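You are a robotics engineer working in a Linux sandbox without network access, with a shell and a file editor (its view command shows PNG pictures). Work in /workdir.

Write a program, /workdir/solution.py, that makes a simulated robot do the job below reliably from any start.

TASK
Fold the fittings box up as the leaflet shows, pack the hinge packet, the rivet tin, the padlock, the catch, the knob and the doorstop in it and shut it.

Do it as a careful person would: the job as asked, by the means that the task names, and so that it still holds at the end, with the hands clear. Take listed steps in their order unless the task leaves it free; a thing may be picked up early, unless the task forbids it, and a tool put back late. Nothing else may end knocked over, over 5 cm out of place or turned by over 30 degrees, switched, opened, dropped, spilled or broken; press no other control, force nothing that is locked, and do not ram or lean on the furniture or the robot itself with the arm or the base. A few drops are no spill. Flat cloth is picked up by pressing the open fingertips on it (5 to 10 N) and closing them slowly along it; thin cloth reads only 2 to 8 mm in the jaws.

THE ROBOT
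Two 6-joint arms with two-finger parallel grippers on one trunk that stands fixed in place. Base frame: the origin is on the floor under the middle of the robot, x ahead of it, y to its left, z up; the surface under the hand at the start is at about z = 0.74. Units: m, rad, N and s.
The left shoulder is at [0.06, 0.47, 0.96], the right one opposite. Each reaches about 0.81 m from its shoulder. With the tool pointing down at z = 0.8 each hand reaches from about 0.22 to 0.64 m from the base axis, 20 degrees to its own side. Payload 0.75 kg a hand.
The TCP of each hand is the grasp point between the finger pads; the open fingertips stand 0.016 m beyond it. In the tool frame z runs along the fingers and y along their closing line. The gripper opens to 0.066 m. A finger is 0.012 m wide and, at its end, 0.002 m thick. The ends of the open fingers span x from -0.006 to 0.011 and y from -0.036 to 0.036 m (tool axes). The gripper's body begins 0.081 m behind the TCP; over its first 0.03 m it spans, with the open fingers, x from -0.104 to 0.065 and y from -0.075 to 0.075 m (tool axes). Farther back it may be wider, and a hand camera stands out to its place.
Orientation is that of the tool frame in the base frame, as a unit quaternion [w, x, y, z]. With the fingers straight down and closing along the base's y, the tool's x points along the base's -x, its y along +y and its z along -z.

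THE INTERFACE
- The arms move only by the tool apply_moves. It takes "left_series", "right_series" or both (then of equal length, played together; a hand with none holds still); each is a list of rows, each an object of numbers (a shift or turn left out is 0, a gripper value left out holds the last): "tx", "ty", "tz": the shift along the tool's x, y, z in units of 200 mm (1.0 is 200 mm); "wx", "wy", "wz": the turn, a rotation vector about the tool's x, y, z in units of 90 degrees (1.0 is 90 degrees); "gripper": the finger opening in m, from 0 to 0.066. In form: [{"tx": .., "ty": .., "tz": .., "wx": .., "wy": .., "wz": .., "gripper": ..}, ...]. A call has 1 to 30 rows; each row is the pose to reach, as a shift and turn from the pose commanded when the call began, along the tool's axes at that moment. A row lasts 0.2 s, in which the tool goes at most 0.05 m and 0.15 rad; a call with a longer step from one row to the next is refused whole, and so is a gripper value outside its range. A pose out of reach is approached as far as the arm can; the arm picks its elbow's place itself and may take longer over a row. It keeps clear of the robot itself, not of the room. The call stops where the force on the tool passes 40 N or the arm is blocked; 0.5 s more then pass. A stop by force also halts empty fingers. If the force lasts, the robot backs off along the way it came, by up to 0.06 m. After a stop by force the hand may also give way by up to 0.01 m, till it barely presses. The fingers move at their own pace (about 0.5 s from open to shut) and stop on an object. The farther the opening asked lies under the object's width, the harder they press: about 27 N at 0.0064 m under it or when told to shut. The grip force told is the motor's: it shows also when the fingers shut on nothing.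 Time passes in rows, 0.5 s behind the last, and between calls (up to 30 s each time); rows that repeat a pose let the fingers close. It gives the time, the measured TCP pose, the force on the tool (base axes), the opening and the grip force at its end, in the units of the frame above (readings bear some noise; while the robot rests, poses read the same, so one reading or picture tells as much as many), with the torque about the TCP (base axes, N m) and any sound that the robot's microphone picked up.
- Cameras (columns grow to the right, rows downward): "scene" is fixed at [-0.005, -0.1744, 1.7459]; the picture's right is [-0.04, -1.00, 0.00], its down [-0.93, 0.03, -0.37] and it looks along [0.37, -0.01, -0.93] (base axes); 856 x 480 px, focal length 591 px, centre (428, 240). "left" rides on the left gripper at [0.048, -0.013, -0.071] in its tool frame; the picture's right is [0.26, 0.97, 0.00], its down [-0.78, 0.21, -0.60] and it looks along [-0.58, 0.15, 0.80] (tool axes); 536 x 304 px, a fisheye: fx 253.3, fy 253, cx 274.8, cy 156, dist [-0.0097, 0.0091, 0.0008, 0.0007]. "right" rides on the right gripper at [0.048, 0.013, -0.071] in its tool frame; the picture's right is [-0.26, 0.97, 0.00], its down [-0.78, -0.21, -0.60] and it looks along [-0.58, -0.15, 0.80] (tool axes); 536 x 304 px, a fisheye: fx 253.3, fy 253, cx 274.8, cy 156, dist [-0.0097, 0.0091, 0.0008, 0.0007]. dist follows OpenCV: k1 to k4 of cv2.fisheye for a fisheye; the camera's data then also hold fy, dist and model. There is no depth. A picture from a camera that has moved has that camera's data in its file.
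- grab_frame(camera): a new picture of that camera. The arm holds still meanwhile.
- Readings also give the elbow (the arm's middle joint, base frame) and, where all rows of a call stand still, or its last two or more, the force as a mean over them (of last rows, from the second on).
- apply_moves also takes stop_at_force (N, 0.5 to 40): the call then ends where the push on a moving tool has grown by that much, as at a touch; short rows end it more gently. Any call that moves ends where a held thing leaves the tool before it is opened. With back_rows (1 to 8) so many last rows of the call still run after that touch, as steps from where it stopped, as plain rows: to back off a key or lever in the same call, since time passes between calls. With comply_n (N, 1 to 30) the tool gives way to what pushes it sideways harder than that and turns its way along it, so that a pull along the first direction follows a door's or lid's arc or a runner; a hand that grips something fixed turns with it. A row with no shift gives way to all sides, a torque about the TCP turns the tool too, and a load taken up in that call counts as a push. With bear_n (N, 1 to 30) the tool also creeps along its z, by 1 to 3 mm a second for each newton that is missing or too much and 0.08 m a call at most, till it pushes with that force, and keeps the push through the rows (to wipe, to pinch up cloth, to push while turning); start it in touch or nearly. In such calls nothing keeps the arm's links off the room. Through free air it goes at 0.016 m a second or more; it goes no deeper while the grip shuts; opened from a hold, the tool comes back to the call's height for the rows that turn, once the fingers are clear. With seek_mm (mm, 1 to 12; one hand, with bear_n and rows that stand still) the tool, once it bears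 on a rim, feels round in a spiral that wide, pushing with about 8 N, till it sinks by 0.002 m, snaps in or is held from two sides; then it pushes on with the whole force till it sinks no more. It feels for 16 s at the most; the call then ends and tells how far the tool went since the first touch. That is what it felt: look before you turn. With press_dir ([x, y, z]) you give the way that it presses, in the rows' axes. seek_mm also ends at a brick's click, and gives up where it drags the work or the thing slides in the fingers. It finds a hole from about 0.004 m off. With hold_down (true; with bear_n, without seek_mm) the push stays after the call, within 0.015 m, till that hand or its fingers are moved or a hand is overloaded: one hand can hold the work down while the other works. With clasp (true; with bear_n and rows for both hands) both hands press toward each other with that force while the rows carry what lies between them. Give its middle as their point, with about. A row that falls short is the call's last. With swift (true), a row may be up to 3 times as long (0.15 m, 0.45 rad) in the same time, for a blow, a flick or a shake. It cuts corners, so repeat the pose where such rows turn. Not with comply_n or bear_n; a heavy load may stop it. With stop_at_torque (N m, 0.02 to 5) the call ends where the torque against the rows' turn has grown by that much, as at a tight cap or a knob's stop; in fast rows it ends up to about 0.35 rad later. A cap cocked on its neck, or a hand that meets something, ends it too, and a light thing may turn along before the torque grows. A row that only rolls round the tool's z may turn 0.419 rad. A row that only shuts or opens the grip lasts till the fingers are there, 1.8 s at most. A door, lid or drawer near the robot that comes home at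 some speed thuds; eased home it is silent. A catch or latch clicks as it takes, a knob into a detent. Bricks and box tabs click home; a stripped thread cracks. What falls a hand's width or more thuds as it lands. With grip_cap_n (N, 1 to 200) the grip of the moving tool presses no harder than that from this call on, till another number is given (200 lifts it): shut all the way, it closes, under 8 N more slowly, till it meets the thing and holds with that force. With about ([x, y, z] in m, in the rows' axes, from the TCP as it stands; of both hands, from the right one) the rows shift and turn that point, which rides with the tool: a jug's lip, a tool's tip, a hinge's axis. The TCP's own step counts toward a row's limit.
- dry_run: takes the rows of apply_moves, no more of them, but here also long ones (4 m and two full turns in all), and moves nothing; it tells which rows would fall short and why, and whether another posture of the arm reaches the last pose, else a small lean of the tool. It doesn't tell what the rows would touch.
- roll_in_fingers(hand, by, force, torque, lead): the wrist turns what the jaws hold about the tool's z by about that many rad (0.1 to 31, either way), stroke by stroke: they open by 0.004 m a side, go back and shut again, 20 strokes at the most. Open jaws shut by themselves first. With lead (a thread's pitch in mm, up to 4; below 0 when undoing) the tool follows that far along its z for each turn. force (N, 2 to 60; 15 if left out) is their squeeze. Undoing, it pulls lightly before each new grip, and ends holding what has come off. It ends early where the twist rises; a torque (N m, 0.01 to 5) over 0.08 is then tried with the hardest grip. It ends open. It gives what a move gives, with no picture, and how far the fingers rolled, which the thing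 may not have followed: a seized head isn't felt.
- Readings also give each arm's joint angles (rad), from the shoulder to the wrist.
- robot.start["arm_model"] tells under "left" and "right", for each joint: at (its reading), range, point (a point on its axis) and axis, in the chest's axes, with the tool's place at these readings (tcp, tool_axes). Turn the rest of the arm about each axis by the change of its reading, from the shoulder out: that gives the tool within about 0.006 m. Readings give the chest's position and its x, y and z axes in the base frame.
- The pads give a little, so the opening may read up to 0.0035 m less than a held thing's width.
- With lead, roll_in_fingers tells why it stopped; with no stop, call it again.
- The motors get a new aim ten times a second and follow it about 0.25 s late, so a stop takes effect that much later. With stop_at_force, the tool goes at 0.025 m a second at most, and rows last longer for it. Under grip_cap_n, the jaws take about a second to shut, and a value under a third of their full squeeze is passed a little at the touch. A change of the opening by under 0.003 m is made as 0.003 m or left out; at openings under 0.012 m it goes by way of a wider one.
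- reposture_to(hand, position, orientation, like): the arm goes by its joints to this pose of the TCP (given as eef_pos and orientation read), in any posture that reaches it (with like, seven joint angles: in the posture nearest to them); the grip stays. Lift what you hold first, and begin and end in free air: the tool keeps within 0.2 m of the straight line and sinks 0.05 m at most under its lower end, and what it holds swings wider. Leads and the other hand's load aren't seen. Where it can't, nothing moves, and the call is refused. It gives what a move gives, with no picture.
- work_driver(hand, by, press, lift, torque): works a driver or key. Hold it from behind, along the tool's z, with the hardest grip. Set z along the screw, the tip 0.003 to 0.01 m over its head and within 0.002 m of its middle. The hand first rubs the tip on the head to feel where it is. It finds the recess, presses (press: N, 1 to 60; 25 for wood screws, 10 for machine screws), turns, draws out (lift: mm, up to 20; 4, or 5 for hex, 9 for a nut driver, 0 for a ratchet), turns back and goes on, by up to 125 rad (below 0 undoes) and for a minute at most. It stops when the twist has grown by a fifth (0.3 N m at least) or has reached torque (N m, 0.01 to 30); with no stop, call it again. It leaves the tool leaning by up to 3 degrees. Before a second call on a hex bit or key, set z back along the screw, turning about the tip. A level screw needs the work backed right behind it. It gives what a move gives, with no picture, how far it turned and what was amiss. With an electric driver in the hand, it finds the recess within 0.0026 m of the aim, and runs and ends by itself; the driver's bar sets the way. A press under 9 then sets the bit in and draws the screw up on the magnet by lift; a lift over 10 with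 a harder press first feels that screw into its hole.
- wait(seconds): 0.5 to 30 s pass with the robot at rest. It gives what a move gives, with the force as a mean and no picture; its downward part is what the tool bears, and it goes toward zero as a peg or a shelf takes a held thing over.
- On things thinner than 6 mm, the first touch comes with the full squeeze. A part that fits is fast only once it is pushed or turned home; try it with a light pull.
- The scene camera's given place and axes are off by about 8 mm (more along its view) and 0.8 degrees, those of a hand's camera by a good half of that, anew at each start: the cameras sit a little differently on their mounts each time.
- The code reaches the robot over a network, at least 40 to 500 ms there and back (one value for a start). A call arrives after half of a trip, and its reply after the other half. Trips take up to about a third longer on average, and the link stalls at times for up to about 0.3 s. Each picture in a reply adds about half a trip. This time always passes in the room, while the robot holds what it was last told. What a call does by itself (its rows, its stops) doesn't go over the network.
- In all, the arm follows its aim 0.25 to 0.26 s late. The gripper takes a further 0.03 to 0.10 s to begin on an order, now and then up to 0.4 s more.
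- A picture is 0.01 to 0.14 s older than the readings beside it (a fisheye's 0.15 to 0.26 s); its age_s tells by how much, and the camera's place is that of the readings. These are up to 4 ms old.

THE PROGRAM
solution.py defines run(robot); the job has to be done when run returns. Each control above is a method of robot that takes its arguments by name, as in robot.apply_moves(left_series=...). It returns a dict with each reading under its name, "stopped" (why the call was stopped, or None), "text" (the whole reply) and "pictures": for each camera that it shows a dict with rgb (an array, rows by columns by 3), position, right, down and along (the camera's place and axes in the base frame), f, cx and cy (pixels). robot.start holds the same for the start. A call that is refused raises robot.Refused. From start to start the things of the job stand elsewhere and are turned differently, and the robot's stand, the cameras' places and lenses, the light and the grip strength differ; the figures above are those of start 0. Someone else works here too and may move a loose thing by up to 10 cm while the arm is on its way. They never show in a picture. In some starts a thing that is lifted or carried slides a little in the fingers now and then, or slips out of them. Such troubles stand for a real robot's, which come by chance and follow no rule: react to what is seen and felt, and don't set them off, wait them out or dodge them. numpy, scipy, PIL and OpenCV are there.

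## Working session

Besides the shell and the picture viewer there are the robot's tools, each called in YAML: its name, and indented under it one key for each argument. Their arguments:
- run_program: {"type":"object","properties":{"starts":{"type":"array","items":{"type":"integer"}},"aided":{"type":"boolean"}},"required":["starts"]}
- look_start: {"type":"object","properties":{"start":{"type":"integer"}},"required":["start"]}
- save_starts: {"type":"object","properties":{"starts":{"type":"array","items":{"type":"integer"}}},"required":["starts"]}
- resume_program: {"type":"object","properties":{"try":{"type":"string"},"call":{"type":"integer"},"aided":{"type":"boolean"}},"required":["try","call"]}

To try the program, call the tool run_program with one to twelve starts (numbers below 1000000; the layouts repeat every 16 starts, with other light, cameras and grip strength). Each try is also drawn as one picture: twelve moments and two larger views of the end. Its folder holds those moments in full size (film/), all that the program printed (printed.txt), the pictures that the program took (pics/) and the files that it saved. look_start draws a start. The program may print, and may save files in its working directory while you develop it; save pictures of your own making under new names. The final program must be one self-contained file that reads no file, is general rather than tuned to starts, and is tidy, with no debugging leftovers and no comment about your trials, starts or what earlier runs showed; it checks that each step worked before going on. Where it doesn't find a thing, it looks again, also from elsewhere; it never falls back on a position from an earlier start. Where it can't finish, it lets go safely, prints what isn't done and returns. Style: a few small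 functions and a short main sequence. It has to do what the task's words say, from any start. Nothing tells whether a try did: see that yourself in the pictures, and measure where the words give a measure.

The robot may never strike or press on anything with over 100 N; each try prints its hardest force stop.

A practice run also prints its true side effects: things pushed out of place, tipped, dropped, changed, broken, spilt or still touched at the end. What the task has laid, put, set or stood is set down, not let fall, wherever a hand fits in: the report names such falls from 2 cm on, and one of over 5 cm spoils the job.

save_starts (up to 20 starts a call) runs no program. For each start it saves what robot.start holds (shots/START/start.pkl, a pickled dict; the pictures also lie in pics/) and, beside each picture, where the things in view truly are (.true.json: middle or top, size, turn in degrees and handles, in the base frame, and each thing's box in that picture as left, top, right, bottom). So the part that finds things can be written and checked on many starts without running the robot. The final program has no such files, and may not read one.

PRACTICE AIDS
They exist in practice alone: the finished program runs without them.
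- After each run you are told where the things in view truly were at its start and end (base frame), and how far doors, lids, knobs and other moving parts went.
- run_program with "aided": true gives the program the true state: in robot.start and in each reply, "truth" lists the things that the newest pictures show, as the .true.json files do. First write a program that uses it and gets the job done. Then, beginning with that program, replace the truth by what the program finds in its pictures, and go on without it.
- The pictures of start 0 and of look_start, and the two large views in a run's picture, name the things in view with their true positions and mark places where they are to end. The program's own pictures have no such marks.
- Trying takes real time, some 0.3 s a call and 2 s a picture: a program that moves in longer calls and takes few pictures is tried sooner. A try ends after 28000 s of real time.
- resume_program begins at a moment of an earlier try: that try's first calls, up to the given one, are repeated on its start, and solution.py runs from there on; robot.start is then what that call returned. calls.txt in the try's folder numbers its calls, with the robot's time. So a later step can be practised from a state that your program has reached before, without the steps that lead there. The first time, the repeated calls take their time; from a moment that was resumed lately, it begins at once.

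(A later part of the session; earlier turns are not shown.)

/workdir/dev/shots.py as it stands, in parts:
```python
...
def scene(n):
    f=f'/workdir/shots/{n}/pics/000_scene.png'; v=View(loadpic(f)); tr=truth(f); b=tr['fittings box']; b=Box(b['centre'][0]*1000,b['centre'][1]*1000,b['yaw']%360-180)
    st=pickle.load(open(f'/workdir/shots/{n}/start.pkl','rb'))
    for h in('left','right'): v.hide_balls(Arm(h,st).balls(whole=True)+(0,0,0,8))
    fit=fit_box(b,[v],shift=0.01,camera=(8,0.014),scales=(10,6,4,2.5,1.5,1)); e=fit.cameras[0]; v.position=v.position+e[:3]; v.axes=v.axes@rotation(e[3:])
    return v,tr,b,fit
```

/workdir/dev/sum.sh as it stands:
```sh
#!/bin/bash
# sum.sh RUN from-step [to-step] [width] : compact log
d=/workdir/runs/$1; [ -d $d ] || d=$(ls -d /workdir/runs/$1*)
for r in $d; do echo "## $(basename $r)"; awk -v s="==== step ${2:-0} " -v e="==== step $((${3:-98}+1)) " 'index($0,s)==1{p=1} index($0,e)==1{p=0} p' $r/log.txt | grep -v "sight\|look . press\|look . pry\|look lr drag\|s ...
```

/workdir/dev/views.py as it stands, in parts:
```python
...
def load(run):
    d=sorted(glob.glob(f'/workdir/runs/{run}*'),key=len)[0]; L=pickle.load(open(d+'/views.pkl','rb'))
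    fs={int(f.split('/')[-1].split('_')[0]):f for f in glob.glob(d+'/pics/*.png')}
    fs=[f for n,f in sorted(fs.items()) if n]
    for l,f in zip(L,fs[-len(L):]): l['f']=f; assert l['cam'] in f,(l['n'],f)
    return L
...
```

```bash
cd /workdir; dev/sum.sh 088_start64 2 12 200
```

```text
## 088_start64
==== step 2 call 169 t346 cpu31 23:56 the side walls
182 t370 state lean0.5 [422 74 0] l[116 13 5]e[ 1 3 -2]w66F[0 1 3] r[-1 -1 6]e[0 0 0]w39F[ 0 8 20]
183 t370 state lean0.8 [421 74 0] l[115 14 5]e[-2 1 -2]w66F[4 2 4] r[ 0 -1 6]e[0 0 0]w41F[-3 4 24]
 force 184 left [ 31. -14. 2.] pry
184 t372 state lean1 [420 74 0] l[116 15 5]e[-1 1 -1]w66F[ 31 -14 2] r[ 1 -1 6]e[0 0 0]w41F[-2 5 23]
186 t377 state pried [419 74 1] fs=41 l[105 14 39]e[-6 2 5]w66F[25 -8 0] r[ 1 -1 6]e[-1 0 0]w40F[-6 2 23]
194 t392 state bent [419 74 1] fs=152 ffe=-48 fbe=-48 l[52 11 26]e[2 0 4]w31F[ 6 -2 15] r[ 0 -2 6]e[-3 -1 0]w39F[ 4 7 22]
200 t400 look lr bend 0.44 [419 73 1] [ 0.2 -0.2 0.3] fs=88/88 ffe=-5/-23 fbe=-9/-23
208 t412 state lean0.5 [417 71 1] fs=88 ffe=-23 fbe=-23 l[-120 13 4]e[-6 2 -1]w66F[-13 8 18] r[-1 -1 6]e[-2 -2 0]w38F[ 7 7 20]
209 t413 state lean0.8 [415 69 1] fs=88 ffe=-23 fbe=-23 l[-118 14 5]e[ 0 -1 0]w66F[-9 -3 15] r[-1 -1 6]e[-2 -1 0]w37F[17 16 19]
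210 t414 state lean1 [413 68 1] fs=87 ffe=-23 fbe=-23 l[-114 15 5]e[2 0 0]w66F[-12 0 14] r[-2 -1 6]e[-3 -1 0]w36F[19 17 18]
212 t420 state pried [414 66 1] fs=87 ns=33 ffe=-23 fbe=-23 l[-106 16 33]e[ 4 -1 0]w66F[-14 1 -4] r[-2 -1 6]e[-2 -3 0]w37F[15 10 21]
220 t435 state bent [414 66 1] fs=87 ns=148 ffe=-23 nfe=-35 fbe=-22 nbe=-35 l[-48 11 30]e[4 3 3]w29F[-6 6 12] r[ 0 -1 6]e[ 0 -3 0]w39F[ 3 3 23]
226 t442 look lr bend 0.41 [415 65 1] [ 1.4 -1. -0.1] ns=88/87 ffe=-5/-23 nfe=-5/-16 fbe=-9/-22 nbe=-5/-16
==== step 3 call 226 t442 cpu35 23:58 the front ears
 route 228 right 21 7 [-25, 154]
254 t488 look l fold_ear 0.45 [394 44 0] [ 0. -2.1 0.3] ffe=-2/-22 nfe=-1/-16 fbe=-9/-22 nbe=-5/-16
257 t500 state bent [394 46 0] fs=87 ns=83 ffe=-22 nfe=139 fbe=-22 nbe=-16 l[-69 28 23]e[-5 -3 -1]w12F[-3 7 2] r[ 0 -53 6]e[-2 0 -1]w65F[ 1 4 23]
261 t504 look lr fold_ear 0.35 [394 44 1] [ 0.2 -0.6 0.7] ffe=-4/-22 nfe=81/82 fbe=-9/-22 nbe=-5/-16
264 t510 look l fold_ear 0.38 [396 44 1] [ 2. -0.7 1. ] ffe=1/-22 fbe=-8/-22 nbe=-5/-16
267 t522 state bent [394 45 0] fs=87 ns=82 ffe=-22 nfe=82 fbe=-22 nbe=-16 l[67 31 26]e[ 1 -3 2]w12F[-6 4 2] r[ -1 -52 5]e[-2 0 -1]w65F[ 0 2 24]
271 t526 look lr fold_ear 0.32 [395 45 1] [ 1.4 -0.5 0.7] ffe=-3/-22 fbe=-12/-22 nbe=-5/-16
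274 t532 look l fold_ear 0.36 [397 46 1] [3.3 0.6 1.5] ffe=1/-22 fbe=-8/-22 nbe=-5/-16
277 t545 state bent [394 45 0] fs=87 ns=82 ffe=-22 nfe=82 fbe=-22 nbe=-16 l[74 31 28]e[ 4 -3 3]w12F[-8 8 2] r[ -1 -53 5]e[-2 0 -1]w65F[-1 1 24]
281 t549 look lr fold_ear 0.31 [395 44 1] [ 1.5 -0.9 0.7] ffe=-3/-22 fbe=-12/-22 nbe=-5/-16
283 t554 look l fold_ear 0.36 [397 45 2] [3.1 0.4 1.5] ffe=1/-22 fbe=-8/-22 nbe=-5/-16
286 t567 state bent [394 45 0] fs=87 ns=82 ffe=-22 nfe=82 fbe=-22 nbe=-16 l[76 30 25]e[ 2 -1 1]w12F[-8 7 2] r[ 0 -53 5]e[-2 0 -1]w65F[-1 2 24]
290 t571 look lr fold_ear 0.32 [396 44 1] [ 1.9 -0.6 0.7] ffe=-3/-22 fbe=-11/-22 nbe=-5/-16
290 t571 FAILED the far front ear does not stay in ['fold_front_ears:1817', 'fold_ear:1497'] l[51 80 85]e[-1 2 -1]w24F[ 1 -1 -8] r[ 0 -53 5]e[-2 0 -1]w65F[-1 1 26]
299 t590 item catch [294 366 740 133] 0.51 [ -5.5 -15. 0. -2. ]
299 t590 look S review 0.55 [394 43 1] [ 0.2 -1.3 0.7] ffe=-2/-22 nbe=-2/-16
308 t612 look S inspect 0.46 [395 44 1] [ 0.9 -0.4 0.6] ffe=-2/-22 nbe=-1/-16
318 t631 look l fold_ear 0.44 [395 43 1] [ 2.2 -0.8 0.8] ffe=0/-22 nbe=-2/-16
320 t636 FAILED stopped in row 14 (left hand): FORCE 40 N ['fold_front_ears:1817', 'fold_ear:1487', 'move:843', 'play:828'] l[ 72 105 45]e[0 0 0]w15F[ 4 -4 -2] r[ 5 -51 6]e[0 0 0]w66F[1 1 2]
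329 t653 item catch [290 366 740 319] 0.51 [ -8.5 -15.5 0. 4. ]
329 t653 look S review 0.58 [396 38 -2] [-0.9 -1.5 -0.1] nbe=-1/-16
338 t675 look S inspect 0.48 [399 40 -2] [ 1.9 -0.3 -0.1] ffe=4/2 nbe=-1/-16
367 t721 look l fold_ear 0.44 [392 36 -1] [ 2. -1.2 0.3] ffe=3/2 nbe=-1/-16
370 t734 state bent [390 37 -1] fs=84 ns=82 ffe=135 nfe=82 fbe=-22 nbe=-16 l[70 32 29]e[ 2 -1 2]w12F[-8 7 2] r[ 5 -51 5]e[ 1 0 -1]w66F[-1 3 23]
374 t738 look lr fold_ear 0.38 [392 37 -1] [ 2.1 -0.3 0.5] ffe=78/79 nbe=-1/-16
==== step 4 call 374 t738 cpu56 00:04 the front wall
382 t746 state lean0.5 [390 37 -1] fs=82 ns=82 ffe=79 nfe=81 fbe=-22 nbe=-16 l[ 4 155 9]e[ 0 6 -1]w66F[-6 13 14] r[ 5 -51 5]e[0 0 0]w65F[-2 -3 24]
383 t748 state lean0.8 [390 37 -1] fs=82 ns=82 ffe=79 nfe=81 fbe=-22 nbe=-16 l[ 4 155 9]e[ 1 0 -1]w66F[ 4 6 13] r[ 5 -51 5]e[0 0 0]w65F[ 0 -3 23]
384 t749 state lean1 [390 37 -1] fs=82 ns=82 ffe=79 nfe=81 fbe=-22 nbe=-16 l[ 4 155 10]e[ 0 0 -1]w66F[-2 11 12] r[ 5 -51 5]e[0 0 0]w65F[ 1 -1 21]
386 t754 state pried [390 37 -1] fs=82 ns=82 ffe=79 nfe=81 fbe=-22 nbe=-16 l[ -4 118 73]e[ -9 -22 5]w66F[ 0 0 -7] r[ 4 -52 5]e[0 0 0]w65F[-2 -3 23]
397 t763 state lean0.5 [390 37 -1] fs=82 ns=82 ffe=79 nfe=81 fbe=-22 nbe=-16 l[ 4 154 10]e[ 1 6 -1]w66F[-8 14 13] r[ 4 -52 5]e[0 0 0]w65F[-2 -3 24]
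398 t765 state lean0.8 [390 36 -1] fs=82 ns=82 ffe=79 nfe=81 fbe=-22 nbe=-16 l[ 1 147 10]e[-4 -8 -1]w66F[3 3 5] r[ 4 -51 5]e[0 0 0]w65F[ 0 -3 25]
399 t766 state lean1 [390 36 -1] fs=82 ns=82 ffe=79 nfe=81 fbe=-22 nbe=-16 l[ 1 147 10]e[ 1 0 -1]w66F[-1 11 6] r[ 4 -51 5]e[0 0 0]w65F[ 1 -2 21]
401 t772 state pried [390 36 -1] F=33 T=13 I=10 fs=82 ns=82 ffe=79 nfe=81 fbe=-22 nbe=-16 l[ -6 113 73]e[ -7 -18 5]w66F[ 2 2 -8] r[ 4 -52 5]e[ 0 -1 0]w65F[ 1 -2 23]
410 t788 state bent [390 36 -1] F=89 T=9 I=6 fs=80 ns=81 ffe=90 nfe=81 fbe=-22 nbe=-16 l[ 4 34 108]e[ 1 -1 2]w66F[-4 6 2] r[ 4 -52 5]e[ 0 -1 0]w65F[ 0 3 22]
415 t792 look lr bend 0.35 [391 35 -1] [ 1.1 -0.7 -0. ] F=52/50 nbe=-1/-16
420 t809 state bent [390 35 -1] F=19 I=10 fs=80 ns=81 ffe=79 nfe=82 fbe=-22 nbe=-16 l[ 5 122 21]e[ 0 0 -2]w9F[-1 1 6] r[ 4 -51 5]e[ 0 -1 0]w65F[-1 2 24]
425 t813 look lr prefold_wall 0.27 [392 35 -1] [1.7 0.4 0. ] F=36/34 T=48/48 I=-2/2 nbe=-1/-16
==== step 5 call 425 t813 cpu60 00:06 locking the front wall
431 t823 state 85 [390 35 -1] F=74 T=74 I=5 fs=79 ns=81 ffe=88 nfe=86 fbe=-22 nbe=-16 l[ 8 89 56]e[ 2 6 -3]w66F[-6 8 5] r[ 4 -51 5]e[ 0 -1 0]w65F[-1 0 24]
434 t826 state 112 [390 35 -1] F=81 I=35 fs=90 ns=81 ffe=90 nfe=90 fbe=-22 nbe=-16 l[14 62 35]e[8 7 3]w48F[-6 9 13] r[ 4 -51 5]e[ 0 -1 0]w65F[-1 2 24]
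436 t829 state 160 [390 35 -1] F=89 I=70 fs=90 ns=81 ffe=90 nfe=90 fbe=-22 nbe=-16 l[12 68 21]e[6 2 3]w25F[-5 4 7] r[ 4 -51 5]e[ 0 -1 0]w65F[-1 0 24]
439 t831 state low [390 35 -1] F=89 I=69 fs=90 ns=81 ffe=90 nfe=90 fbe=-22 nbe=-16 l[ 9 67 13]e[ 3 -4 2]w29F[ 8 -11 4] r[ 4 -51 5]e[ 0 -1 0]w65F[-1 1 25]
441 t834 state pinched [388 38 0] F=89 T=73 fs=90 ns=81 ffe=90 nfe=90 fbe=-22 nbe=-16 l[ 8 67 17]e[-2 -7 3]w14F[ 8 -16 -9] r[ 4 -53 6]e[-1 0 1]w65F[ 0 2 23]
444 t837 state low [387 38 1] F=89 T=72 fs=90 ns=81 ffe=90 nfe=90 fbe=-22 nbe=-16 l[13 68 11]e[1 1 0]w18F[-7 7 4] r[ 4 -53 5]e[-1 0 0]w65F[ 0 3 23]
446 t841 state pinched [387 38 1] F=90 T=71 I=110 fs=90 ns=81 ffe=90 nfe=90 fbe=-22 nbe=-16 l[12 70 11]e[ 1 -3 -1]w9F[ 10 -17 -11] r[ 4 -53 5]e[-1 0 0]w65F[ 1 3 23]
 !! 448 heard: click, click
==== step 6 call 452 t850 cpu60 00:06 getting under the lid
482 t895 state lean0.5 [386 10 -1] fbe=-22 nbe=-16 l[ 1 -161 7]e[-1 1 0]w39F[-1 2 20] r[ 9 -279 4]e[ 0 -5 -1]w66F[-12 -16 18]
483 t896 state lean0.8 [386 10 -1] fbe=-22 nbe=-16 l[ 1 -161 7]e[0 0 0]w38F[ 7 -8 17] r[ 10 -279 4]e[ 1 0 -1]w66F[ 0 -14 19]
484 t897 state lean1 [386 11 -1] fbe=-22 nbe=-16 l[ 1 -162 7]e[0 0 0]w38F[ 4 0 19] r[ 11 -280 4]e[0 1 0]w66F[ -7 -19 21]
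486 t902 state pried [384 13 0] P=34 fbe=-22 nbe=-16 l[ 0 -162 7]e[0 2 0]w39F[ 7 -5 20] r[ 9 -268 29]e[1 9 1]w66F[ -1 -12 -5]
494 t911 state bent [382 15 1] P=51 fbe=-22 nbe=-16 l[ -1 -162 7]e[0 4 0]w40F[ 4 -8 22] r[ 4 -258 32]e[ 2 -2 1]w66F[ 8 -1 -4]
499 t914 look lr bend 0.52 [383 13 1] [ 1.2 -1.6 -0. ] P=25/25 nbe=-1/-16
504 t922 state bent [382 15 1] P=66 fbe=-22 nbe=-16 l[ -1 -162 7]e[0 4 0]w39F[ 3 -6 23] r[ 4 -247 35]e[-2 1 -1]w66F[10 2 -7]
509 t925 look lr bend 0.44 [381 13 1] [-0.8 -1.7 -0. ] P=35/34 nbe=-1/-16
==== step 7 call 509 t925 cpu64 00:08 the back ears
519 t943 look r fold_ear 0.34 [382 15 1] [ 0.9 -0. 0.9] nbe=1/-16
522 t956 state bent [381 15 0] P=34 fbe=-22 nbe=145 l[-2 63 57]e[-2 -1 -1]w40F[ 0 1 16] r[-70 -29 23]e[ 3 -1 0]w11F[-2 -9 2]
526 t960 look lr fold_ear 0.38 [382 14 0] [ 0.6 -0.6 0.4] nbe=85/85
530 t966 look r fold_ear 0.40 [383 14 1] [ 2. -1.1 0.7] fbe=-22/-22
533 t980 state bent [381 15 0] P=34 fbe=152 l[-2 63 57]e[-2 -1 -1]w40F[ 1 0 15] r[ 78 -24 27]e[1 3 4]w12F[-11 -12 2]
537 t984 look lr fold_ear 0.35 [382 13 1] [ 1.4 -1.8 0.7] fbe=89/89
==== step 8 call 537 t984 cpu66 00:09 the back wall
543 t991 look lr take_flap 0.42 [382 13 1] [ 0.8 -1.8 0.5] B=0/-0 P=33/34
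544 t993 state scooped [381 15 0] P=34 l[-2 63 57]e[-2 -1 -1]w40F[ 0 1 16] r[ 6 -289 19]e[-1 -1 -1]w40F[-7 -2 6]
547 t997 state pinched [381 16 1] L=12 P=33 l[-1 62 57]e[-2 0 -1]w40F[ 0 1 15] r[ 7 -266 100]e[ 4 -5 2]w2F[ 0 -2 1]
550 t1005 state bent [381 15 0] L=11 l[-2 63 57]e[-2 -1 -1]w40F[ 1 0 15] r[ 8 -58 219]e[ 2 -3 4]w2F[ -9 -14 0]
555 t1010 look lr swing_flap 0.38 [382 13 1] [ 0.5 -3.9 0.2] B=38/-0 P=14/16
==== step 9 call 555 t1010 cpu67 00:10 the wings
566 t1027 look lr measure_wing 0.35 [384 16 1] [ 3.1 -0.8 0.2] B=37/37 nw=0/0
569 t1032 state pinched [381 18 1] B=51 P=16 l[ 2 -61 4]e[ 0 4 -1]w66F[ 4 -7 20] r[-115 -169 123]e[-1 0 2]w2F[ 0 1 -1]
572 t1042 state bent [380 18 1] B=53 L=-4 P=-24 nw=125 l[ 2 -61 4]e[-2 4 -1]w66F[ 2 -4 21] r[ -75 -157 133]e[-4 -1 -4]w3F[-8 -6 2]
578 t1047 look lr measure_wing 0.27 [380 16 1] [-0.3 -1.8 0.4] B=36/37 P=1/-4 nw=70/70
581 t1058 state squeezed [380 19 1] B=51 P=4 nw=150 l[ 2 -61 4]e[-2 4 -1]w66F[ 1 -2 21] r[ -79 -162 121]e[-10 5 -2]w12F[-8 -3 3]
583 t1061 state bent [380 19 1] B=50 L=4 P=4 nw=172 l[ 2 -61 4]e[-1 5 -1]w66F[ 1 -3 21] r[ -77 -165 119]e[-9 3 -3]w4F[-4 1 4]
588 t1069 look lr measure_wing 0.28 [381 18 2] [ 0.6 -0.7 0.9] B=38/39 nw=97/96
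591 t1075 look lr measure_wing 0.33 [382 19 2] [ 1.8 -0.3 0.7] B=38/39 P=11/4 fw=0/0
594 t1080 state pinched [380 19 1] B=51 P=4 l[ 2 -60 4]e[-1 5 -1]w66F[ 0 -2 22] r[ 121 -164 119]e[-1 1 -2]w2F[ 1 0 -1]
597 t1089 state bent [380 18 0] B=53 P=-24 fw=126 l[ 2 -60 4]e[-3 4 -1]w66F[ 0 -2 23] r[ 80 -151 130]e[-2 0 -7]w2F[14 8 -8]
603 t1095 look lr measure_wing 0.29 [383 17 0] [ 2.9 -0.6 0.2] B=37/37 P=21/-4 fw=72/72
607 t1106 state squeezed [380 18 0] B=50 P=4 fw=146 l[ 1 -60 4]e[-3 4 -1]w66F[ 0 -2 22] r[ 80 -169 127]e[ 7 -5 4]w15F[18 6 -1]
609 t1109 state bent [379 18 0] B=51 P=4 fw=168 l[ 2 -60 4]e[-4 4 -1]w66F[ 0 -2 23] r[ 79 -169 127]e[ 6 -3 5]w7F[9 4 0]
614 t1117 look lr measure_wing 0.31 [379 21 -1] [-0. 2.6 -1.3] B=38/39 P=11/4 fw=97/94
==== step 10 call 614 t1117 cpu74 00:12 the flap
626 t1135 look lr take_flap 0.39 [381 14 0] [ 1.3 -3.4 -0.4] B=39/38 P=3/4
627 t1137 state scooped [380 17 0] B=38 P=4 nw=96 l[-1 65 56]e[-2 1 -2]w40F[-1 1 18] r[ 1 -247 142]e[-2 -1 -1]w40F[-3 -2 3]
630 t1140 state pinched [380 16 -1] B=38 P=7 nw=96 l[-2 66 56]e[-2 1 -2]w40F[ 1 0 18] r[ 6 -240 132]e[-2 0 0]w2F[4 2 3]
633 t1150 state bent [379 15 -1] B=38 P=114 nw=96 l[-1 67 56]e[-2 1 -2]w40F[ 1 0 18] r[ 4 -225 106]e[-4 5 -2]w2F[-6 -6 2]
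638 t1155 look lr swing_flap 0.42 [381 13 0] [ 1.2 -2.6 0.7] B=39/38 P=67/64
==== step 11 call 639 t1158 cpu75 00:13 packing
644 t1168 item catch [292 368 740 135] 0.51 [ -7.5 -13. 0. 0. ]
644 t1168 look S pack_all 0.50 [382 16 0] [1.9 0.5 0.6]
649 t1178 item hinge packet [ 310 -534 740 61] 0.94 [ 4. -1.5 0. -1. ]
667 t1211 item rivet tin [ 558 -358 740 0] 0.94 [3.5 0. 0. 0. ]
 force 673 right [23. 26. -4.] settle
687 t1241 item padlock [ 526 -472 740 217] 0.78 [ 3.7 -1.1 0. -2. ]
708 t1278 item catch [298 378 740 157] 0.71 [-1. -2.5 0. 22. ]
713 t1282 item catch [298 379 740 315] 0.71 [-0.5 -2. 0. 0. ]
715 t1284 item catch [298 380 740 318] 0.91 [-1.5 -1.5 0. 3. ]
735 t1313 item knob [290 314 740 0] 0.91 [-0.5 -1.5 0. 0. ]
753 t1344 item doorstop [546 314 740 0] 0.91 [-3.5 -0.5 0. 0. ]
==== step 12 call 766 t1363 cpu80 00:16 shutting the lid
774 t1380 state raised [379 18 -1] B=90 L=46 P=64 nw=96 l[ 1 66 57]e[ 0 1 -1]w40F[-1 2 22] r[ 1 -19 109]e[ 1 -2 -4]w39F[-8 -9 5]
783 t1392 look lr tip_lid 0.44 [380 20 -1] [ 0.3 -0.1 0.2] L=60/60 P=65/64 nbe=85/90
787 t1396 state touched [379 20 -1] B=90 L=62 P=69 nw=96 l[ 5 47 103]e[ 0 -1 0]w44F[ 9 -12 -1] r[-2 -4 98]e[-3 2 2]w40F[ 5 5 -6]
793 t1402 state backed [382 25 -1] B=90 L=61 P=74 nw=96 l[ 4 44 104]e[1 1 1]w44F[ 8 -9 -2] r[ -3 -83 41]e[-1 1 -1]w66F[ 9 7 -8]
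795 t1404 state [ 64. 100.] [381 24 -1] B=88 L=65 P=109 nw=96 l[ 3 35 99]e[-1 -4 2]w34F[10 -8 -2] r[ -2 -81 42]e[-2 2 0]w66F[ 5 1 -7]
 miss [-0.7 -5.3 2.2]
797 t1406 state (64, 119) [381 24 -1] B=87 L=65 P=124 nw=96 l[ 3 32 101]e[ 0 -4 5]w28F[ 8 -5 -3] r[ -1 -81 43]e[-1 1 1]w66F[ 4 1 -7]
 miss [-0.4 -3.7 5.1]
799 t1408 state (78, 116) [381 24 -1] B=87 L=77 P=122 nw=96 l[ 3 38 72]e[ 0 -5 5]w29F[3 0 3] r[ -1 -81 43]e[-1 1 1]w66F[ 5 0 -6]
 miss [ 0.1 -5.3 5. ]
801 t1410 state freed [381 25 -1] B=90 L=77 P=98 nw=96 l[ 4 62 65]e[ 0 -2 1]w66F[ 8 -11 -3] r[ -4 -80 44]e[-4 4 2]w66F[ 3 2 -6]
803 t1410 look l dbg 0.40 [377 21 0] [-4.5 -3.7 0.6] B=82/90 L=83/77 P=81/98 nbe=85/90
804 t1412 state down [381 25 -1] B=90 L=90 P=90 nw=96 l[ 4 65 41]e[ 0 1 -2]w66F[ 2 -3 5] r[ -4 -79 45]e[-4 4 2]w65F[ 2 2 -6]
807 t1420 state home [381 26 -1] B=90 L=92 P=88 nw=96 l[ 1 68 37]e[-3 5 -7]w66F[ 1 -2 11] r[ -4 -80 46]e[-4 5 4]w65F[ 2 1 -4]
818 t1439 look S review 0.66 [382 26 0] [ 0.5 -1.2 0.7] nbe=80/90
827 t1461 look S inspect 0.50 [381 26 0] [ 0.1 -0.9 0.5] B=89/88 L=91/92 P=88/87 nbe=82/89
```

```bash
cd /workdir; cat runs/088_start75/printed.txt; cat runs/088_start75/log.txt; dev/sum.sh 088_start66 9 12 200 | grep -v "item\|force "; dev/sum.sh 088_start67 9 12 200 | grep -v "item\|force "
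```

```text
Trouble: the box is not in sight
Trouble: the box is not in sight
Trouble: the box is not in sight
stopped in step 0
==== step 0 call 0 t0 cpu0 23:49 finding the box
5 t11 FAILED the box is not in sight ['get_ready:1799', 'calibrate:1072', 'survey:1045'] 
8 t14 FAILED the box is not in sight ['review:1907', 'survey:1045'] 
11 t18 FAILED the box is not in sight ['review:1907', 'survey:1045'] 
## 088_start66
==== step 9 call 578 t1249 cpu66 00:14 the wings
588 t1270 look lr measure_wing 0.40 [383 8 1] [ 0.6 -2. -0. ] B=38/39 ffe=90/-64 fbe=84/-38 nw=1/0
594 t1280 state pinched [382 11 1] B=52 P=14 fs=86 ffe=-64 fbe=-38 l[ 2 -62 4]e[-1 4 -1]w66F[ 3 -8 22] r[-116 -169 125]e[1 1 5]w2F[-1 2 -1]
597 t1289 state bent [380 10 1] B=54 L=-4 P=-24 fs=86 ffe=-64 fbe=-38 nw=124 l[ 1 -62 3]e[-3 4 -1]w66F[ 2 -4 22] r[ -78 -157 135]e[-5 -1 -2]w2F[-9 -8 4]
603 t1296 look lr measure_wing 0.34 [379 8 1] [-0.8 -3.2 -0.2] B=38/39 P=1/-4 ffe=90/-64 fbe=85/-38 nw=70/70
607 t1310 state squeezed [381 12 1] B=51 P=4 fs=86 ffe=-64 fbe=-38 nw=152 l[ 1 -62 3]e[-2 5 -1]w66F[ 1 -3 22] r[ -79 -164 119]e[-8 3 -4]w13F[-6 -2 2]
609 t1314 state bent [381 12 1] B=49 L=4 P=4 fs=85 ffe=-64 fbe=-38 nw=172 l[ 1 -62 4]e[-2 5 -1]w66F[ 1 -3 22] r[ -79 -166 118]e[-8 3 -4]w4F[0 3 3]
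614 t1323 look lr measure_wing 0.36 [380 10 1] [-0.8 -1.8 0.3] B=40/40 ffe=90/-64 fbe=85/-38 nw=100/99
617 t1329 look lr measure_wing 0.34 [379 11 2] [-1.8 -1.2 0.6] B=40/40 ffe=90/-64 fbe=86/-38 nbe=95/90 fw=-0/0
621 t1337 state pinched [381 12 1] B=50 L=3 P=4 fs=85 ffe=-64 fbe=-38 l[ 1 -61 3]e[-2 6 -1]w66F[ 0 -1 23] r[ 118 -166 121]e[-1 1 1]w2F[1 1 0]
624 t1348 state bent [380 11 1] B=52 P=-24 fs=85 ffe=-64 fbe=-38 fw=127 l[ 1 -61 4]e[-3 5 -1]w66F[ 0 -1 24] r[ 76 -155 131]e[ 0 -1 -5]w2F[ 14 9 -10]
630 t1356 look lr measure_wing 0.30 [381 9 0] [ 0.7 -1.5 0.5] B=39/39 P=12/-4 ffe=90/-64 fbe=85/-38 nbe=95/90 fw=72/72
635 t1371 state squeezed [380 11 0] B=50 P=4 fs=85 ffe=-64 fbe=-38 fw=153 l[ 1 -61 4]e[-4 5 -1]w66F[ 0 -1 23] r[ 76 -168 124]e[ 5 -3 0]w14F[16 5 0]
637 t1375 state bent [380 11 0] B=50 P=4 fs=85 ffe=-64 fbe=-38 fw=172 l[ 1 -62 4]e[-5 5 -1]w66F[-1 0 23] r[ 75 -170 122]e[ 4 -3 1]w6F[14 6 0]
642 t1384 look lr measure_wing 0.29 [380 9 0] [ 0.1 -1.5 0.3] B=41/41 P=13/4 ffe=90/-64 fbe=85/-38 nbe=95/90 fw=96/99
==== step 10 call 642 t1384 cpu72 00:17 the flap
654 t1407 look lr take_flap 0.36 [383 10 0] [ 2.4 -0.1 -0.5] B=40/40 P=3/4 ffe=90/-63 fbe=88/-38
655 t1412 state scooped [381 10 0] B=40 P=4 fs=85 ffe=-63 fbe=-38 l[ 2 66 57]e[ 0 0 -1]w40F[ 1 0 18] r[ 3 -241 146]e[-1 0 -1]w40F[-1 -1 4]
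658 t1416 state pinched [381 10 0] B=40 P=5 fs=85 ffe=-63 fbe=-38 l[ 2 66 57]e[ 0 0 -1]w40F[ 0 0 17] r[ 3 -235 135]e[-1 1 0]w2F[0 0 6]
661 t1427 state bent [380 9 -1] B=40 P=116 fs=85 ffe=-63 fbe=-38 l[ 1 66 57]e[-1 0 -1]w40F[ 1 0 18] r[ 7 -227 104]e[-2 1 -4]w2F[-4 -7 3]
666 t1432 look lr swing_flap 0.40 [383 5 0] [ 3. -4.6 -0.3] B=40/40 P=71/63 ffe=90/-63 fbe=88/-38
==== step 11 call 667 t1437 cpu75 00:18 packing
672 t1448 look S pack_all 0.46 [384 9 -1] [ 4.3 -0.4 -0.9] P=71/63 ffe=90/-63 fbe=85/-38
==== step 12 call 791 t1684 cpu80 00:22 shutting the lid
799 t1706 state raised [381 10 -1] B=91 L=46 P=63 fs=85 ffe=-66 fbe=-38 l[-2 71 55]e[-3 3 -3]w40F[-3 4 21] r[ 2 -20 109]e[ 1 -4 -4]w40F[ -7 -10 6]
807 t1718 look lr tip_lid 0.48 [380 10 -1] [-1. -2.3 0.1] L=63/62 P=64/63 ffe=90/-63 fbe=85/-38
812 t1726 state touched [381 12 -1] B=91 L=66 P=70 fs=85 ffe=-63 fbe=-38 l[ 0 47 95]e[-3 -2 -2]w43F[ 10 -12 -2] r[-3 0 95]e[-4 3 -1]w40F[-3 -2 3]
818 t1734 state backed [381 15 -1] B=90 L=65 P=76 fs=85 ffe=-63 fbe=-38 l[ 0 44 96]e[-3 -1 -2]w43F[ 6 -9 -2] r[ 0 -84 42]e[0 0 0]w66F[ 8 6 -8]
820 t1736 state [ 64. 100.] [381 15 -1] B=88 L=67 P=109 fs=85 ffe=-63 fbe=-38 l[ 0 35 97]e[-3 -4 0]w35F[10 -7 -3] r[ -1 -83 45]e[0 2 3]w66F[ 7 3 -7]
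 miss [-3.4 -5.6 -0.2]
822 t1739 state (64, 119) [381 15 -1] B=88 L=67 P=123 fs=85 ffe=-63 fbe=-38 l[ 0 33 99]e[-3 -3 3]w28F[ 8 -4 -3] r[ 0 -83 46]e[0 1 4]w66F[ 6 2 -6]
 miss [-2.6 -2.8 2.7]
824 t1742 state (78, 116) [381 15 -1] B=88 L=78 P=120 fs=85 ffe=-63 fbe=-38 l[-1 41 69]e[-3 -3 3]w28F[0 1 3] r[ -1 -83 46]e[0 1 4]w66F[ 5 1 -6]
 miss [-3.2 -2.9 2.6]
826 t1745 state freed [380 15 -1] B=90 L=79 P=97 fs=85 ffe=-63 fbe=-38 l[ 0 63 62]e[-4 -2 -1]w66F[ 8 -11 -4] r[ -3 -80 47]e[-3 4 5]w66F[ 3 1 -6]
828 t1745 look l dbg 0.40 [381 13 -1] [ 1.1 -1.8 0.4] B=84/90 L=82/79 P=80/97 ffe=90/-63 fbe=85/-38
829 t1748 state down [380 15 -1] B=90 L=92 P=88 fs=85 ffe=-63 fbe=-38 l[ 0 67 38]e[-4 2 -5]w66F[ 2 -3 5] r[ -3 -80 48]e[-3 5 6]w66F[ 4 3 -5]
832 t1757 state home [380 16 -1] B=91 L=92 P=88 fs=85 ffe=-63 fbe=-38 l[ 0 68 37]e[-5 3 -6]w66F[ 2 -4 13] r[ -3 -80 50]e[-3 5 8]w66F[ 3 3 -4]
843 t1779 look S review 0.71 [377 16 0] [-1.4 -2.9 0.4] L=86/92 ffe=90/-63 fbe=86/-38
852 t1804 look S inspect 0.56 [379 17 0] [ 0.5 -1.6 0.1] B=89/88 L=91/92 P=93/87 ffe=90/-63 fbe=85/-38
## 088_start67
==== step 9 call 483 t872 cpu56 00:07 the wings
493 t889 look lr measure_wing 0.34 [383 9 3] [-5. 1.5 -0.1] B=38/39 fbe=113/-38 nw=1/0
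498 t895 state pinched [388 8 3] B=51 P=14 fbe=-38 l[ -7 -61 5]e[-4 2 0]w66F[-2 2 22] r[-123 -165 122]e[1 1 2]w2F[ 0 1 -1]
501 t905 state bent [387 7 3] B=55 L=-6 P=-23 fbe=-38 nw=124 l[ -8 -61 5]e[-6 2 0]w66F[-2 0 23] r[ -85 -154 132]e[-5 -1 -5]w2F[-9 -7 1]
507 t911 look lr measure_wing 0.29 [380 7 2] [-6.5 0.1 -0.6] B=38/38 fbe=113/-38 nw=69/69
510 t922 state squeezed [387 8 3] B=52 P=4 fbe=-38 nw=151 l[ -7 -61 5]e[-5 3 0]w66F[-2 -1 23] r[ -87 -158 121]e[-10 5 -2]w12F[-9 -2 4]
512 t925 state bent [388 8 3] B=50 L=4 P=4 fbe=-38 nw=172 l[ -7 -61 5]e[-4 3 0]w66F[ 0 -1 23] r[ -86 -161 119]e[-9 4 -2]w4F[-2 2 3]
517 t933 look lr measure_wing 0.31 [382 9 3] [-5.9 1.4 -0. ] B=40/40 fbe=113/-38 nw=100/98
520 t939 look lr measure_wing 0.34 [382 9 3] [-5.7 0.6 0.1] B=40/40 fbe=112/-38 fw=-0/0
524 t945 state pinched [388 8 3] B=50 L=4 P=4 fbe=-38 l[ -7 -60 5]e[-4 3 0]w66F[ 0 -1 22] r[ 113 -165 121]e[0 1 0]w2F[ 2 0 -1]
527 t954 state bent [388 8 3] B=52 P=-25 fbe=-38 fw=128 l[ -8 -61 5]e[-5 3 0]w66F[-1 -1 23] r[ 69 -152 132]e[-2 2 -4]w2F[13 8 -8]
533 t960 look lr measure_wing 0.26 [384 7 2] [-3.5 -0.2 -0.4] B=39/39 P=11/-4 fbe=112/-38 fw=72/71
538 t973 state squeezed [388 7 2] B=50 P=4 fbe=-38 fw=156 l[ -7 -60 5]e[-5 2 0]w66F[-1 -1 23] r[ 72 -169 126]e[ 7 -5 3]w12F[17 7 -5]
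540 t976 state bent [387 7 2] B=50 L=3 P=4 fbe=-38 fw=172 l[ -7 -61 5]e[-6 2 0]w66F[-1 -2 23] r[ 71 -170 125]e[ 6 -4 4]w5F[9 5 0]
545 t985 look lr measure_wing 0.27 [384 10 2] [-2.7 2.9 -0.5] B=40/40 fbe=112/-38 fw=100/97
==== step 10 call 545 t985 cpu62 00:10 the flap
557 t1003 look lr take_flap 0.33 [385 5 1] [-4.5 0.4 -0.6] B=39/39 P=3/4 fbe=112/-38
558 t1006 state scooped [389 5 2] B=39 P=4 fbe=-38 l[-3 66 58]e[0 0 0]w40F[ 0 1 17] r[ -4 -240 144]e[ 0 1 -1]w40F[ 1 -1 4]
561 t1010 state pinched [389 5 2] B=39 P=7 fbe=-38 l[-3 66 58]e[0 0 0]w40F[ 1 1 17] r[ -3 -237 132]e[ 1 -1 -2]w2F[-3 0 2]
564 t1020 state bent [388 3 1] B=39 P=116 fbe=-38 l[-4 68 58]e[0 0 0]w40F[ 0 0 16] r[ -2 -222 104]e[-3 3 -4]w2F[-6 -7 2]
569 t1025 look lr swing_flap 0.38 [384 3 1] [-3.8 -0.9 -0. ] B=39/39 P=69/63 fbe=113/-38
==== step 11 call 570 t1028 cpu65 00:11 packing
575 t1038 look S pack_all 0.50 [379 6 1] [-9.2 2. -0. ] fbe=112/-38
==== step 12 call 689 t1226 cpu70 00:14 shutting the lid
697 t1243 state raised [386 7 2] B=91 L=45 P=63 fbe=-38 l[-7 68 58]e[-1 1 0]w40F[-1 3 23] r[ -6 -18 110]e[ 1 -3 -4]w39F[-6 -9 6]
705 t1254 look lr tip_lid 0.41 [380 9 2] [-5.6 2. -0.5] L=61/61 P=63/63 fbe=112/-41
708 t1258 state touched [386 7 2] B=90 L=64 P=66 fbe=-41 l[ -2 51 101]e[-1 -1 -1]w44F[ 10 -12 -1] r[-9 3 98]e[-2 4 3]w39F[ 2 0 -5]
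714 t1264 state backed [387 11 2] B=90 L=63 P=72 fbe=-42 l[ -2 48 101]e[ 0 1 -1]w44F[ 8 -9 -1] r[ -7 -80 43]e[0 1 1]w66F[-8 -6 4]
716 t1267 state [ 64. 100.] [387 11 2] B=90 L=66 P=109 fbe=-41 l[-3 39 97]e[-1 -3 0]w36F[ 6 -2 -4] r[ -7 -78 45]e[0 3 2]w66F[-4 -6 3]
 miss [-0.8 -4.7 0.4]
718 t1269 state (64, 119) [387 11 2] B=90 L=60 P=123 fbe=-42 l[ -3 35 101]e[-1 -4 5]w28F[ 8 -6 0] r[ -7 -77 45]e[0 4 2]w66F[-5 -6 2]
 miss [-1.1 -5. 4.8]
720 t1272 state (78, 116) [387 11 2] B=90 L=75 P=122 fbe=-42 l[-4 44 71]e[-1 -4 4]w29F[2 1 5] r[ -7 -77 45]e[0 4 2]w66F[-4 -5 3]
 miss [-1.1 -4.6 4. ]
722 t1274 state freed [387 12 2] B=90 L=79 P=97 fbe=-42 l[-3 69 64]e[-1 -1 1]w66F[ 9 -10 -4] r[ -8 -77 45]e[-1 5 3]w66F[-4 -4 2]
724 t1274 look l dbg 0.43 [380 11 2] [-6.8 -0.8 -0.2] B=84/90 L=81/79 P=92/97 fbe=112/-42
725 t1276 state down [387 12 2] B=90 L=91 P=89 fbe=-42 l[-3 73 40]e[-2 3 -3]w66F[0 0 6] r[ -8 -76 45]e[-1 5 3]w66F[-3 -4 1]
728 t1284 state home [387 13 2] B=90 L=92 P=88 fbe=-42 l[-4 74 37]e[-2 5 -6]w66F[-2 0 12] r[ -8 -77 45]e[-1 6 3]w66F[-2 -4 1]
739 t1304 look S review 0.67 [ 385 10 -178] [ -1.9 -4.2 -180.3] B=98/88 L=80/92 P=94/88 fbe=112/-40
748 t1331 look S inspect 0.48 [ 382 13 -178] [ -5.2 -1. -180.3] B=100/88 L=79/92 P=92/88 fbe=112/-40
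```

View /workdir/runs/088_start75/pics/006_scene.png

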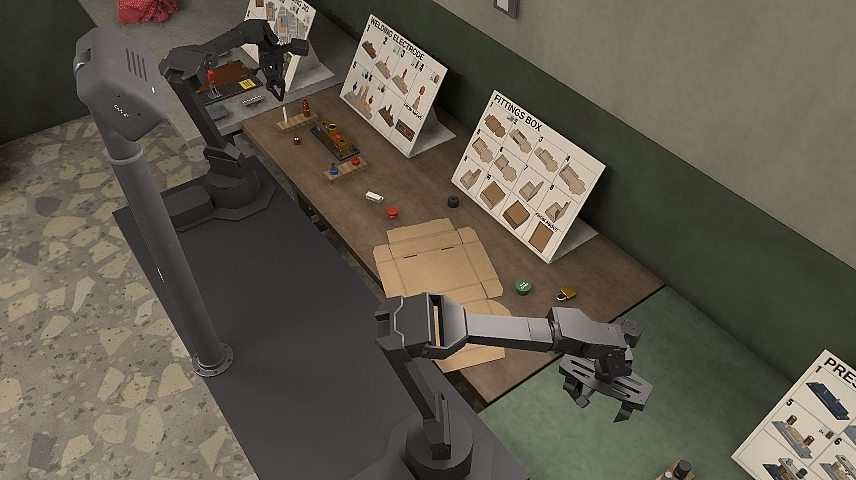

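```bash
cd /workdir; python3 - <<'E'
import glob,json,numpy as np,re
seen={}
for f in glob.glob('runs/*/pics/000_scene.json')+glob.glob('shots/*/pics/*scene.json')+glob.glob('shots/*/*scene.json'):
    if 'true' in f: continue
    m=re.search(r'start(\d+)|shots/(\d+)',f); n=int(m.group(1) or m.group(2))
    try: d=json.load(open(f))
    except: continue
    if n not in seen: seen[n]=d
for n in sorted(seen):
    d=seen[n]; print(n,np.round(d['position'],2),np.round(d['along'],2),round(d['f']),end=' | ')
print(len(seen))
E
ls shots | head -80; ls dev
```

```text
0 [-0.   -0.17  1.75] [ 0.37 -0.01 -0.93] 591 | 1 [ 0.05 -0.13  1.88] [ 0.32 -0.03 -0.95] 578 | 2 [ 0.23 -0.24  1.77] [ 0.14  0.13 -0.98] 406 | 3 [0.19 0.06 1.8 ] [ 0.11 -0.08 -0.99] 435 | 4 [ 0.2  -0.13  1.76] [ 0.11  0.08 -0.99] 377 | 5 [-0.01  0.25  1.92] [ 0.35 -0.1  -0.93] 552 | 6 [0.07 0.11 2.13] [ 0.25 -0.23 -0.94] 659 | 7 [ 0.03 -0.32  2.12] [ 0.19  0.13 -0.97] 609 | 8 [-0.09 -0.08  2.09] [ 0.32  0.05 -0.95] 659 | 9 [0.13 0.   1.75] [ 0.23 -0.13 -0.96] 541 | 10 [ 0.24 -0.32  1.72] [ 0.1   0.35 -0.93] 435 | 11 [0.21 0.27 1.71] [ 0.24 -0.34 -0.91] 467 | 12 [ 0.13 -0.38  1.87] [ 0.26  0.3  -0.92] 659 | 13 [0.22 0.22 1.75] [ 0.13 -0.18 -0.97] 416 | 14 [0.16 0.09 1.78] [ 0.24  0.07 -0.97] 659 | 15 [ 0.04 -0.22  1.83] [ 0.41  0.02 -0.91] 595 | 25 [ 0.17 -0.14  1.78] [ 0.21  0.05 -0.98] 440 | 36 [ 0.06 -0.04  2.09] [ 0.23 -0.02 -0.97] 659 | 37 [0.04 0.8  1.67] [ 0.26 -0.59 -0.76] 459 | 39 [ 0.19 -0.13  1.8 ] [ 0.12 -0.02 -0.99] 503 | 41 [-0.06 -0.42  2.04] [ 0.33  0.25 -0.91] 610 | 42 [ 0.25 -0.17  1.75] [ 0.04  0.17 -0.98] 375 | 43 [ 0.23 -0.16  1.76] [ 0.16  0.15 -0.98] 469 | 44 [ 0.2  -0.02  1.85] [ 0.2  -0.   -0.98] 493 | 45 [ 0.08 -0.69  1.87] [ 0.23  0.56 -0.79] 659 | 46 [0.13 0.05 1.77] [ 0.25  0.11 -0.96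] 659 | 47 [ 0.19 -0.21  1.74] [ 0.36  0.25 -0.9 ] 572 | 48 [0.08 0.03 1.76] [ 0.28 -0.09 -0.96] 468 | 49 [ 0.18 -0.17  1.77] [ 0.22  0.23 -0.95] 582 | 50 [-0.48  0.59  1.5 ] [ 0.65 -0.56 -0.51] 659 | 51 [-0.02  0.19  2.1 ] [ 0.26 -0.15 -0.95] 659 | 53 [0.16 0.12 1.77] [ 0.16 -0.15 -0.98] 496 | 55 [-0.02 -0.21  1.74] [ 0.39  0.13 -0.91] 654 | 58 [ 0.1  -0.07  2.09] [ 0.2   0.01 -0.98] 659 | 61 [ 0.2  -0.61  1.5 ] [ 0.21  0.67 -0.71] 517 | 62 [-0.06  0.68  1.92] [ 0.33 -0.41 -0.85] 659 | 63 [-0.14 -0.91  2.16] [ 0.36  0.54 -0.76] 659 | 64 [ 0.15 -0.04  1.78] [ 0.2   0.   -0.98] 525 | 65 [ 0.06 -0.25  1.91] [ 0.36  0.09 -0.93] 566 | 66 [ 0.18 -0.19  1.77] [ 0.17  0.06 -0.98] 468 | 67 [-0.08  0.    2.09] [ 0.32 -0.03 -0.95] 659 | 68 [ 0.21 -0.06  1.77] [ 0.12  0.   -0.99] 534 | 69 [ 0.03 -0.17  2.11] [ 0.26  0.12 -0.96] 542 | 70 [0.14 0.34 1.88] [ 0.26 -0.44 -0.86] 659 | 71 [ 0.15 -0.19  1.79] [ 0.23  0.05 -0.97] 630 | 72 [-0.29 -0.78  2.26] [ 0.35  0.44 -0.83] 659 | 73 [ 0.01 -0.18  1.72] [ 0.4   0.05 -0.91] 497 | 74 [ 0.2  -0.36  1.7 ] [ 0.14  0.39 -0.91] 445 | 75 [-0.29 -0.94  2.06] [ 0.41  0.56 -0.72] 659 | 200 [ 0.12 -0.26  1.76] [ 0.16  0.21 -0.97] 450 | 201 [ 0.17 -0.23  1.77] [ 0.21  0.13 -0.97] 401 | 202 [ 0.03 -0.28  2.06] [ 0.26  0.22 -0.94] 659 | 203 [ 0.19 -0.01  1.75] [ 0.22 -0.01 -0.98] 633 | 204 [ 0.2  -0.11  1.85] [ 0.23  0.09 -0.97] 659 | 205 [0.1  0.26 2.08] [ 0.22 -0.22 -0.95] 659 | 206 [ 0.16 -0.01  1.77] [ 0.2   0.16 -0.97] 591 | 207 [-0.03 -0.21  2.05] [ 0.4   0.17 -0.9 ] 659 | 208 [-0.01 -0.09  1.74] [ 0.36 -0.05 -0.93] 539 | 209 [ 0.15 -0.7   1.4 ] [ 0.32  0.71 -0.63] 543 | 210 [ 0.18 -0.27  1.76] [ 0.19  0.16 -0.97] 414 | 211 [0.18 0.03 1.8 ] [ 0.14 -0.05 -0.99] 476 | 212 [ 0.2  -0.04  1.77] [ 0.15 -0.01 -0.99] 523 | 213 [-0.03  0.13  2.08] [ 0.28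 -0.14 -0.95] 659 | 214 [ 0.19 -0.05  1.82] [ 0.24 -0.12 -0.96] 643 | 215 [ 0.14 -0.15  1.8 ] [ 0.2  -0.01 -0.98] 568 | 216 [ 0.15 -0.01  1.79] [ 0.12 -0.05 -0.99] 441 | 217 [ 0.04 -0.49  2.06] [ 0.25  0.31 -0.91] 630 | 218 [ 0.06 -0.21  2.07] [ 0.24  0.16 -0.96] 659 | 219 [0.21 0.21 1.72] [ 0.27 -0.27 -0.92] 505 | 220 [ 0.2  -0.02  1.85] [ 0.2  -0.   -0.98] 494 | 221 [0.21 0.11 1.76] [ 0.13 -0.12 -0.98] 395 | 222 [ 0.07 -0.04  1.74] [ 0.31  0.2  -0.93] 659 | 223 [ 0.05 -0.12  2.08] [ 0.34  0.09 -0.94] 659 | 224 [-0.04 -0.    2.09] [ 0.28 -0.1  -0.95] 659 | 225 [-0.14  0.83  2.24] [ 0.32 -0.46 -0.83] 659 | 226 [-0.02  0.09  2.07] [ 0.31 -0.16 -0.94] 659 | 227 [ 0.15 -0.49  1.64] [ 0.24  0.5  -0.84] 563 | 228 [ 0.01 -0.23  2.08] [ 0.24  0.14 -0.96] 592 | 229 [0.07 0.4  1.89] [ 0.24 -0.35 -0.9 ] 659 | 230 [-0.06  0.05  2.1 ] [ 0.36 -0.19 -0.91] 659 | 231 [-0.06 -0.01  2.09] [ 0.27 -0.14 -0.95] 659 | 232 [0.06 0.04 1.77] [ 0.23 -0.11 -0.97] 430 | 233 [-0.11 -0.09  2.05] [ 0.39 -0.06 -0.92] 659 | 234 [ 0.22 -0.13  1.75] [ 0.11  0.16 -0.98] 428 | 235 [ 0.15 -0.08  1.74] [ 0.29  0.07 -0.95] 612 | 236 [0.18 0.14 1.82] [ 0.23 -0.15 -0.96] 374 | 237 [0.22 0.17 1.76] [ 0.18 -0.2  -0.96] 580 | 238 [-0.02  0.04  2.09] [ 0.33  0.07 -0.94] 659 | 239 [0.08 0.26 2.06] [ 0.31 -0.2  -0.93] 622 | 1000 [-0.08 -0.44  1.62] [ 0.39  0.41 -0.83] 533 | 1001 [ 0.2  -0.11  1.78] [ 0.19 -0.01 -0.98] 544 | 1002 [ 0.05 -0.08  1.71] [ 0.34  0.03 -0.94] 546 | 1003 [-0.01 -0.19  1.83] [ 0.41  0.01 -0.91] 562 | 1004 [ 0.09 -0.78  1.68] [ 0.24  0.5  -0.83] 468 | 1005 [ 0.23 -0.04  1.77] [ 0.11  0.09 -0.99] 417 | 95
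0
1
10
11
12
13
14
15
2
200
201
202
203
204
205
206
207
208
209
210
211
212
213
214
215
216
217
218
219
220
221
222
223
224
225
226
227
228
229
230
231
232
233
234
235
236
237
238
239
3
4
5
6
7
8
9
__pycache__
an10.py
an10b.py
an10c.py
build.py
built.py
cal.pkl
ctl.py
data.py
design.py
ev1.py
ev2.py
ev3.py
ev4.py
ev5.py
ev6.py
final_083.py
fr2.py
fric.py
job.py
kin.py
lib.py
m1.py
m2.py
m3.py
m4.py
m5.py
mos.py
old.py
ov.py
p.sh
pv.py
reach.py
reach2.py
rect.py
s14.py
shots.py
src_080
src_082
src_083
src_085
src_086
stiff.py
sum.sh
t.py
t1.py
t2.py
t3.py
t4.py
t5.py
t6.py
t7.py
tail.py
tops.py
views.py
vis.py
zm.py
zoom.py
```

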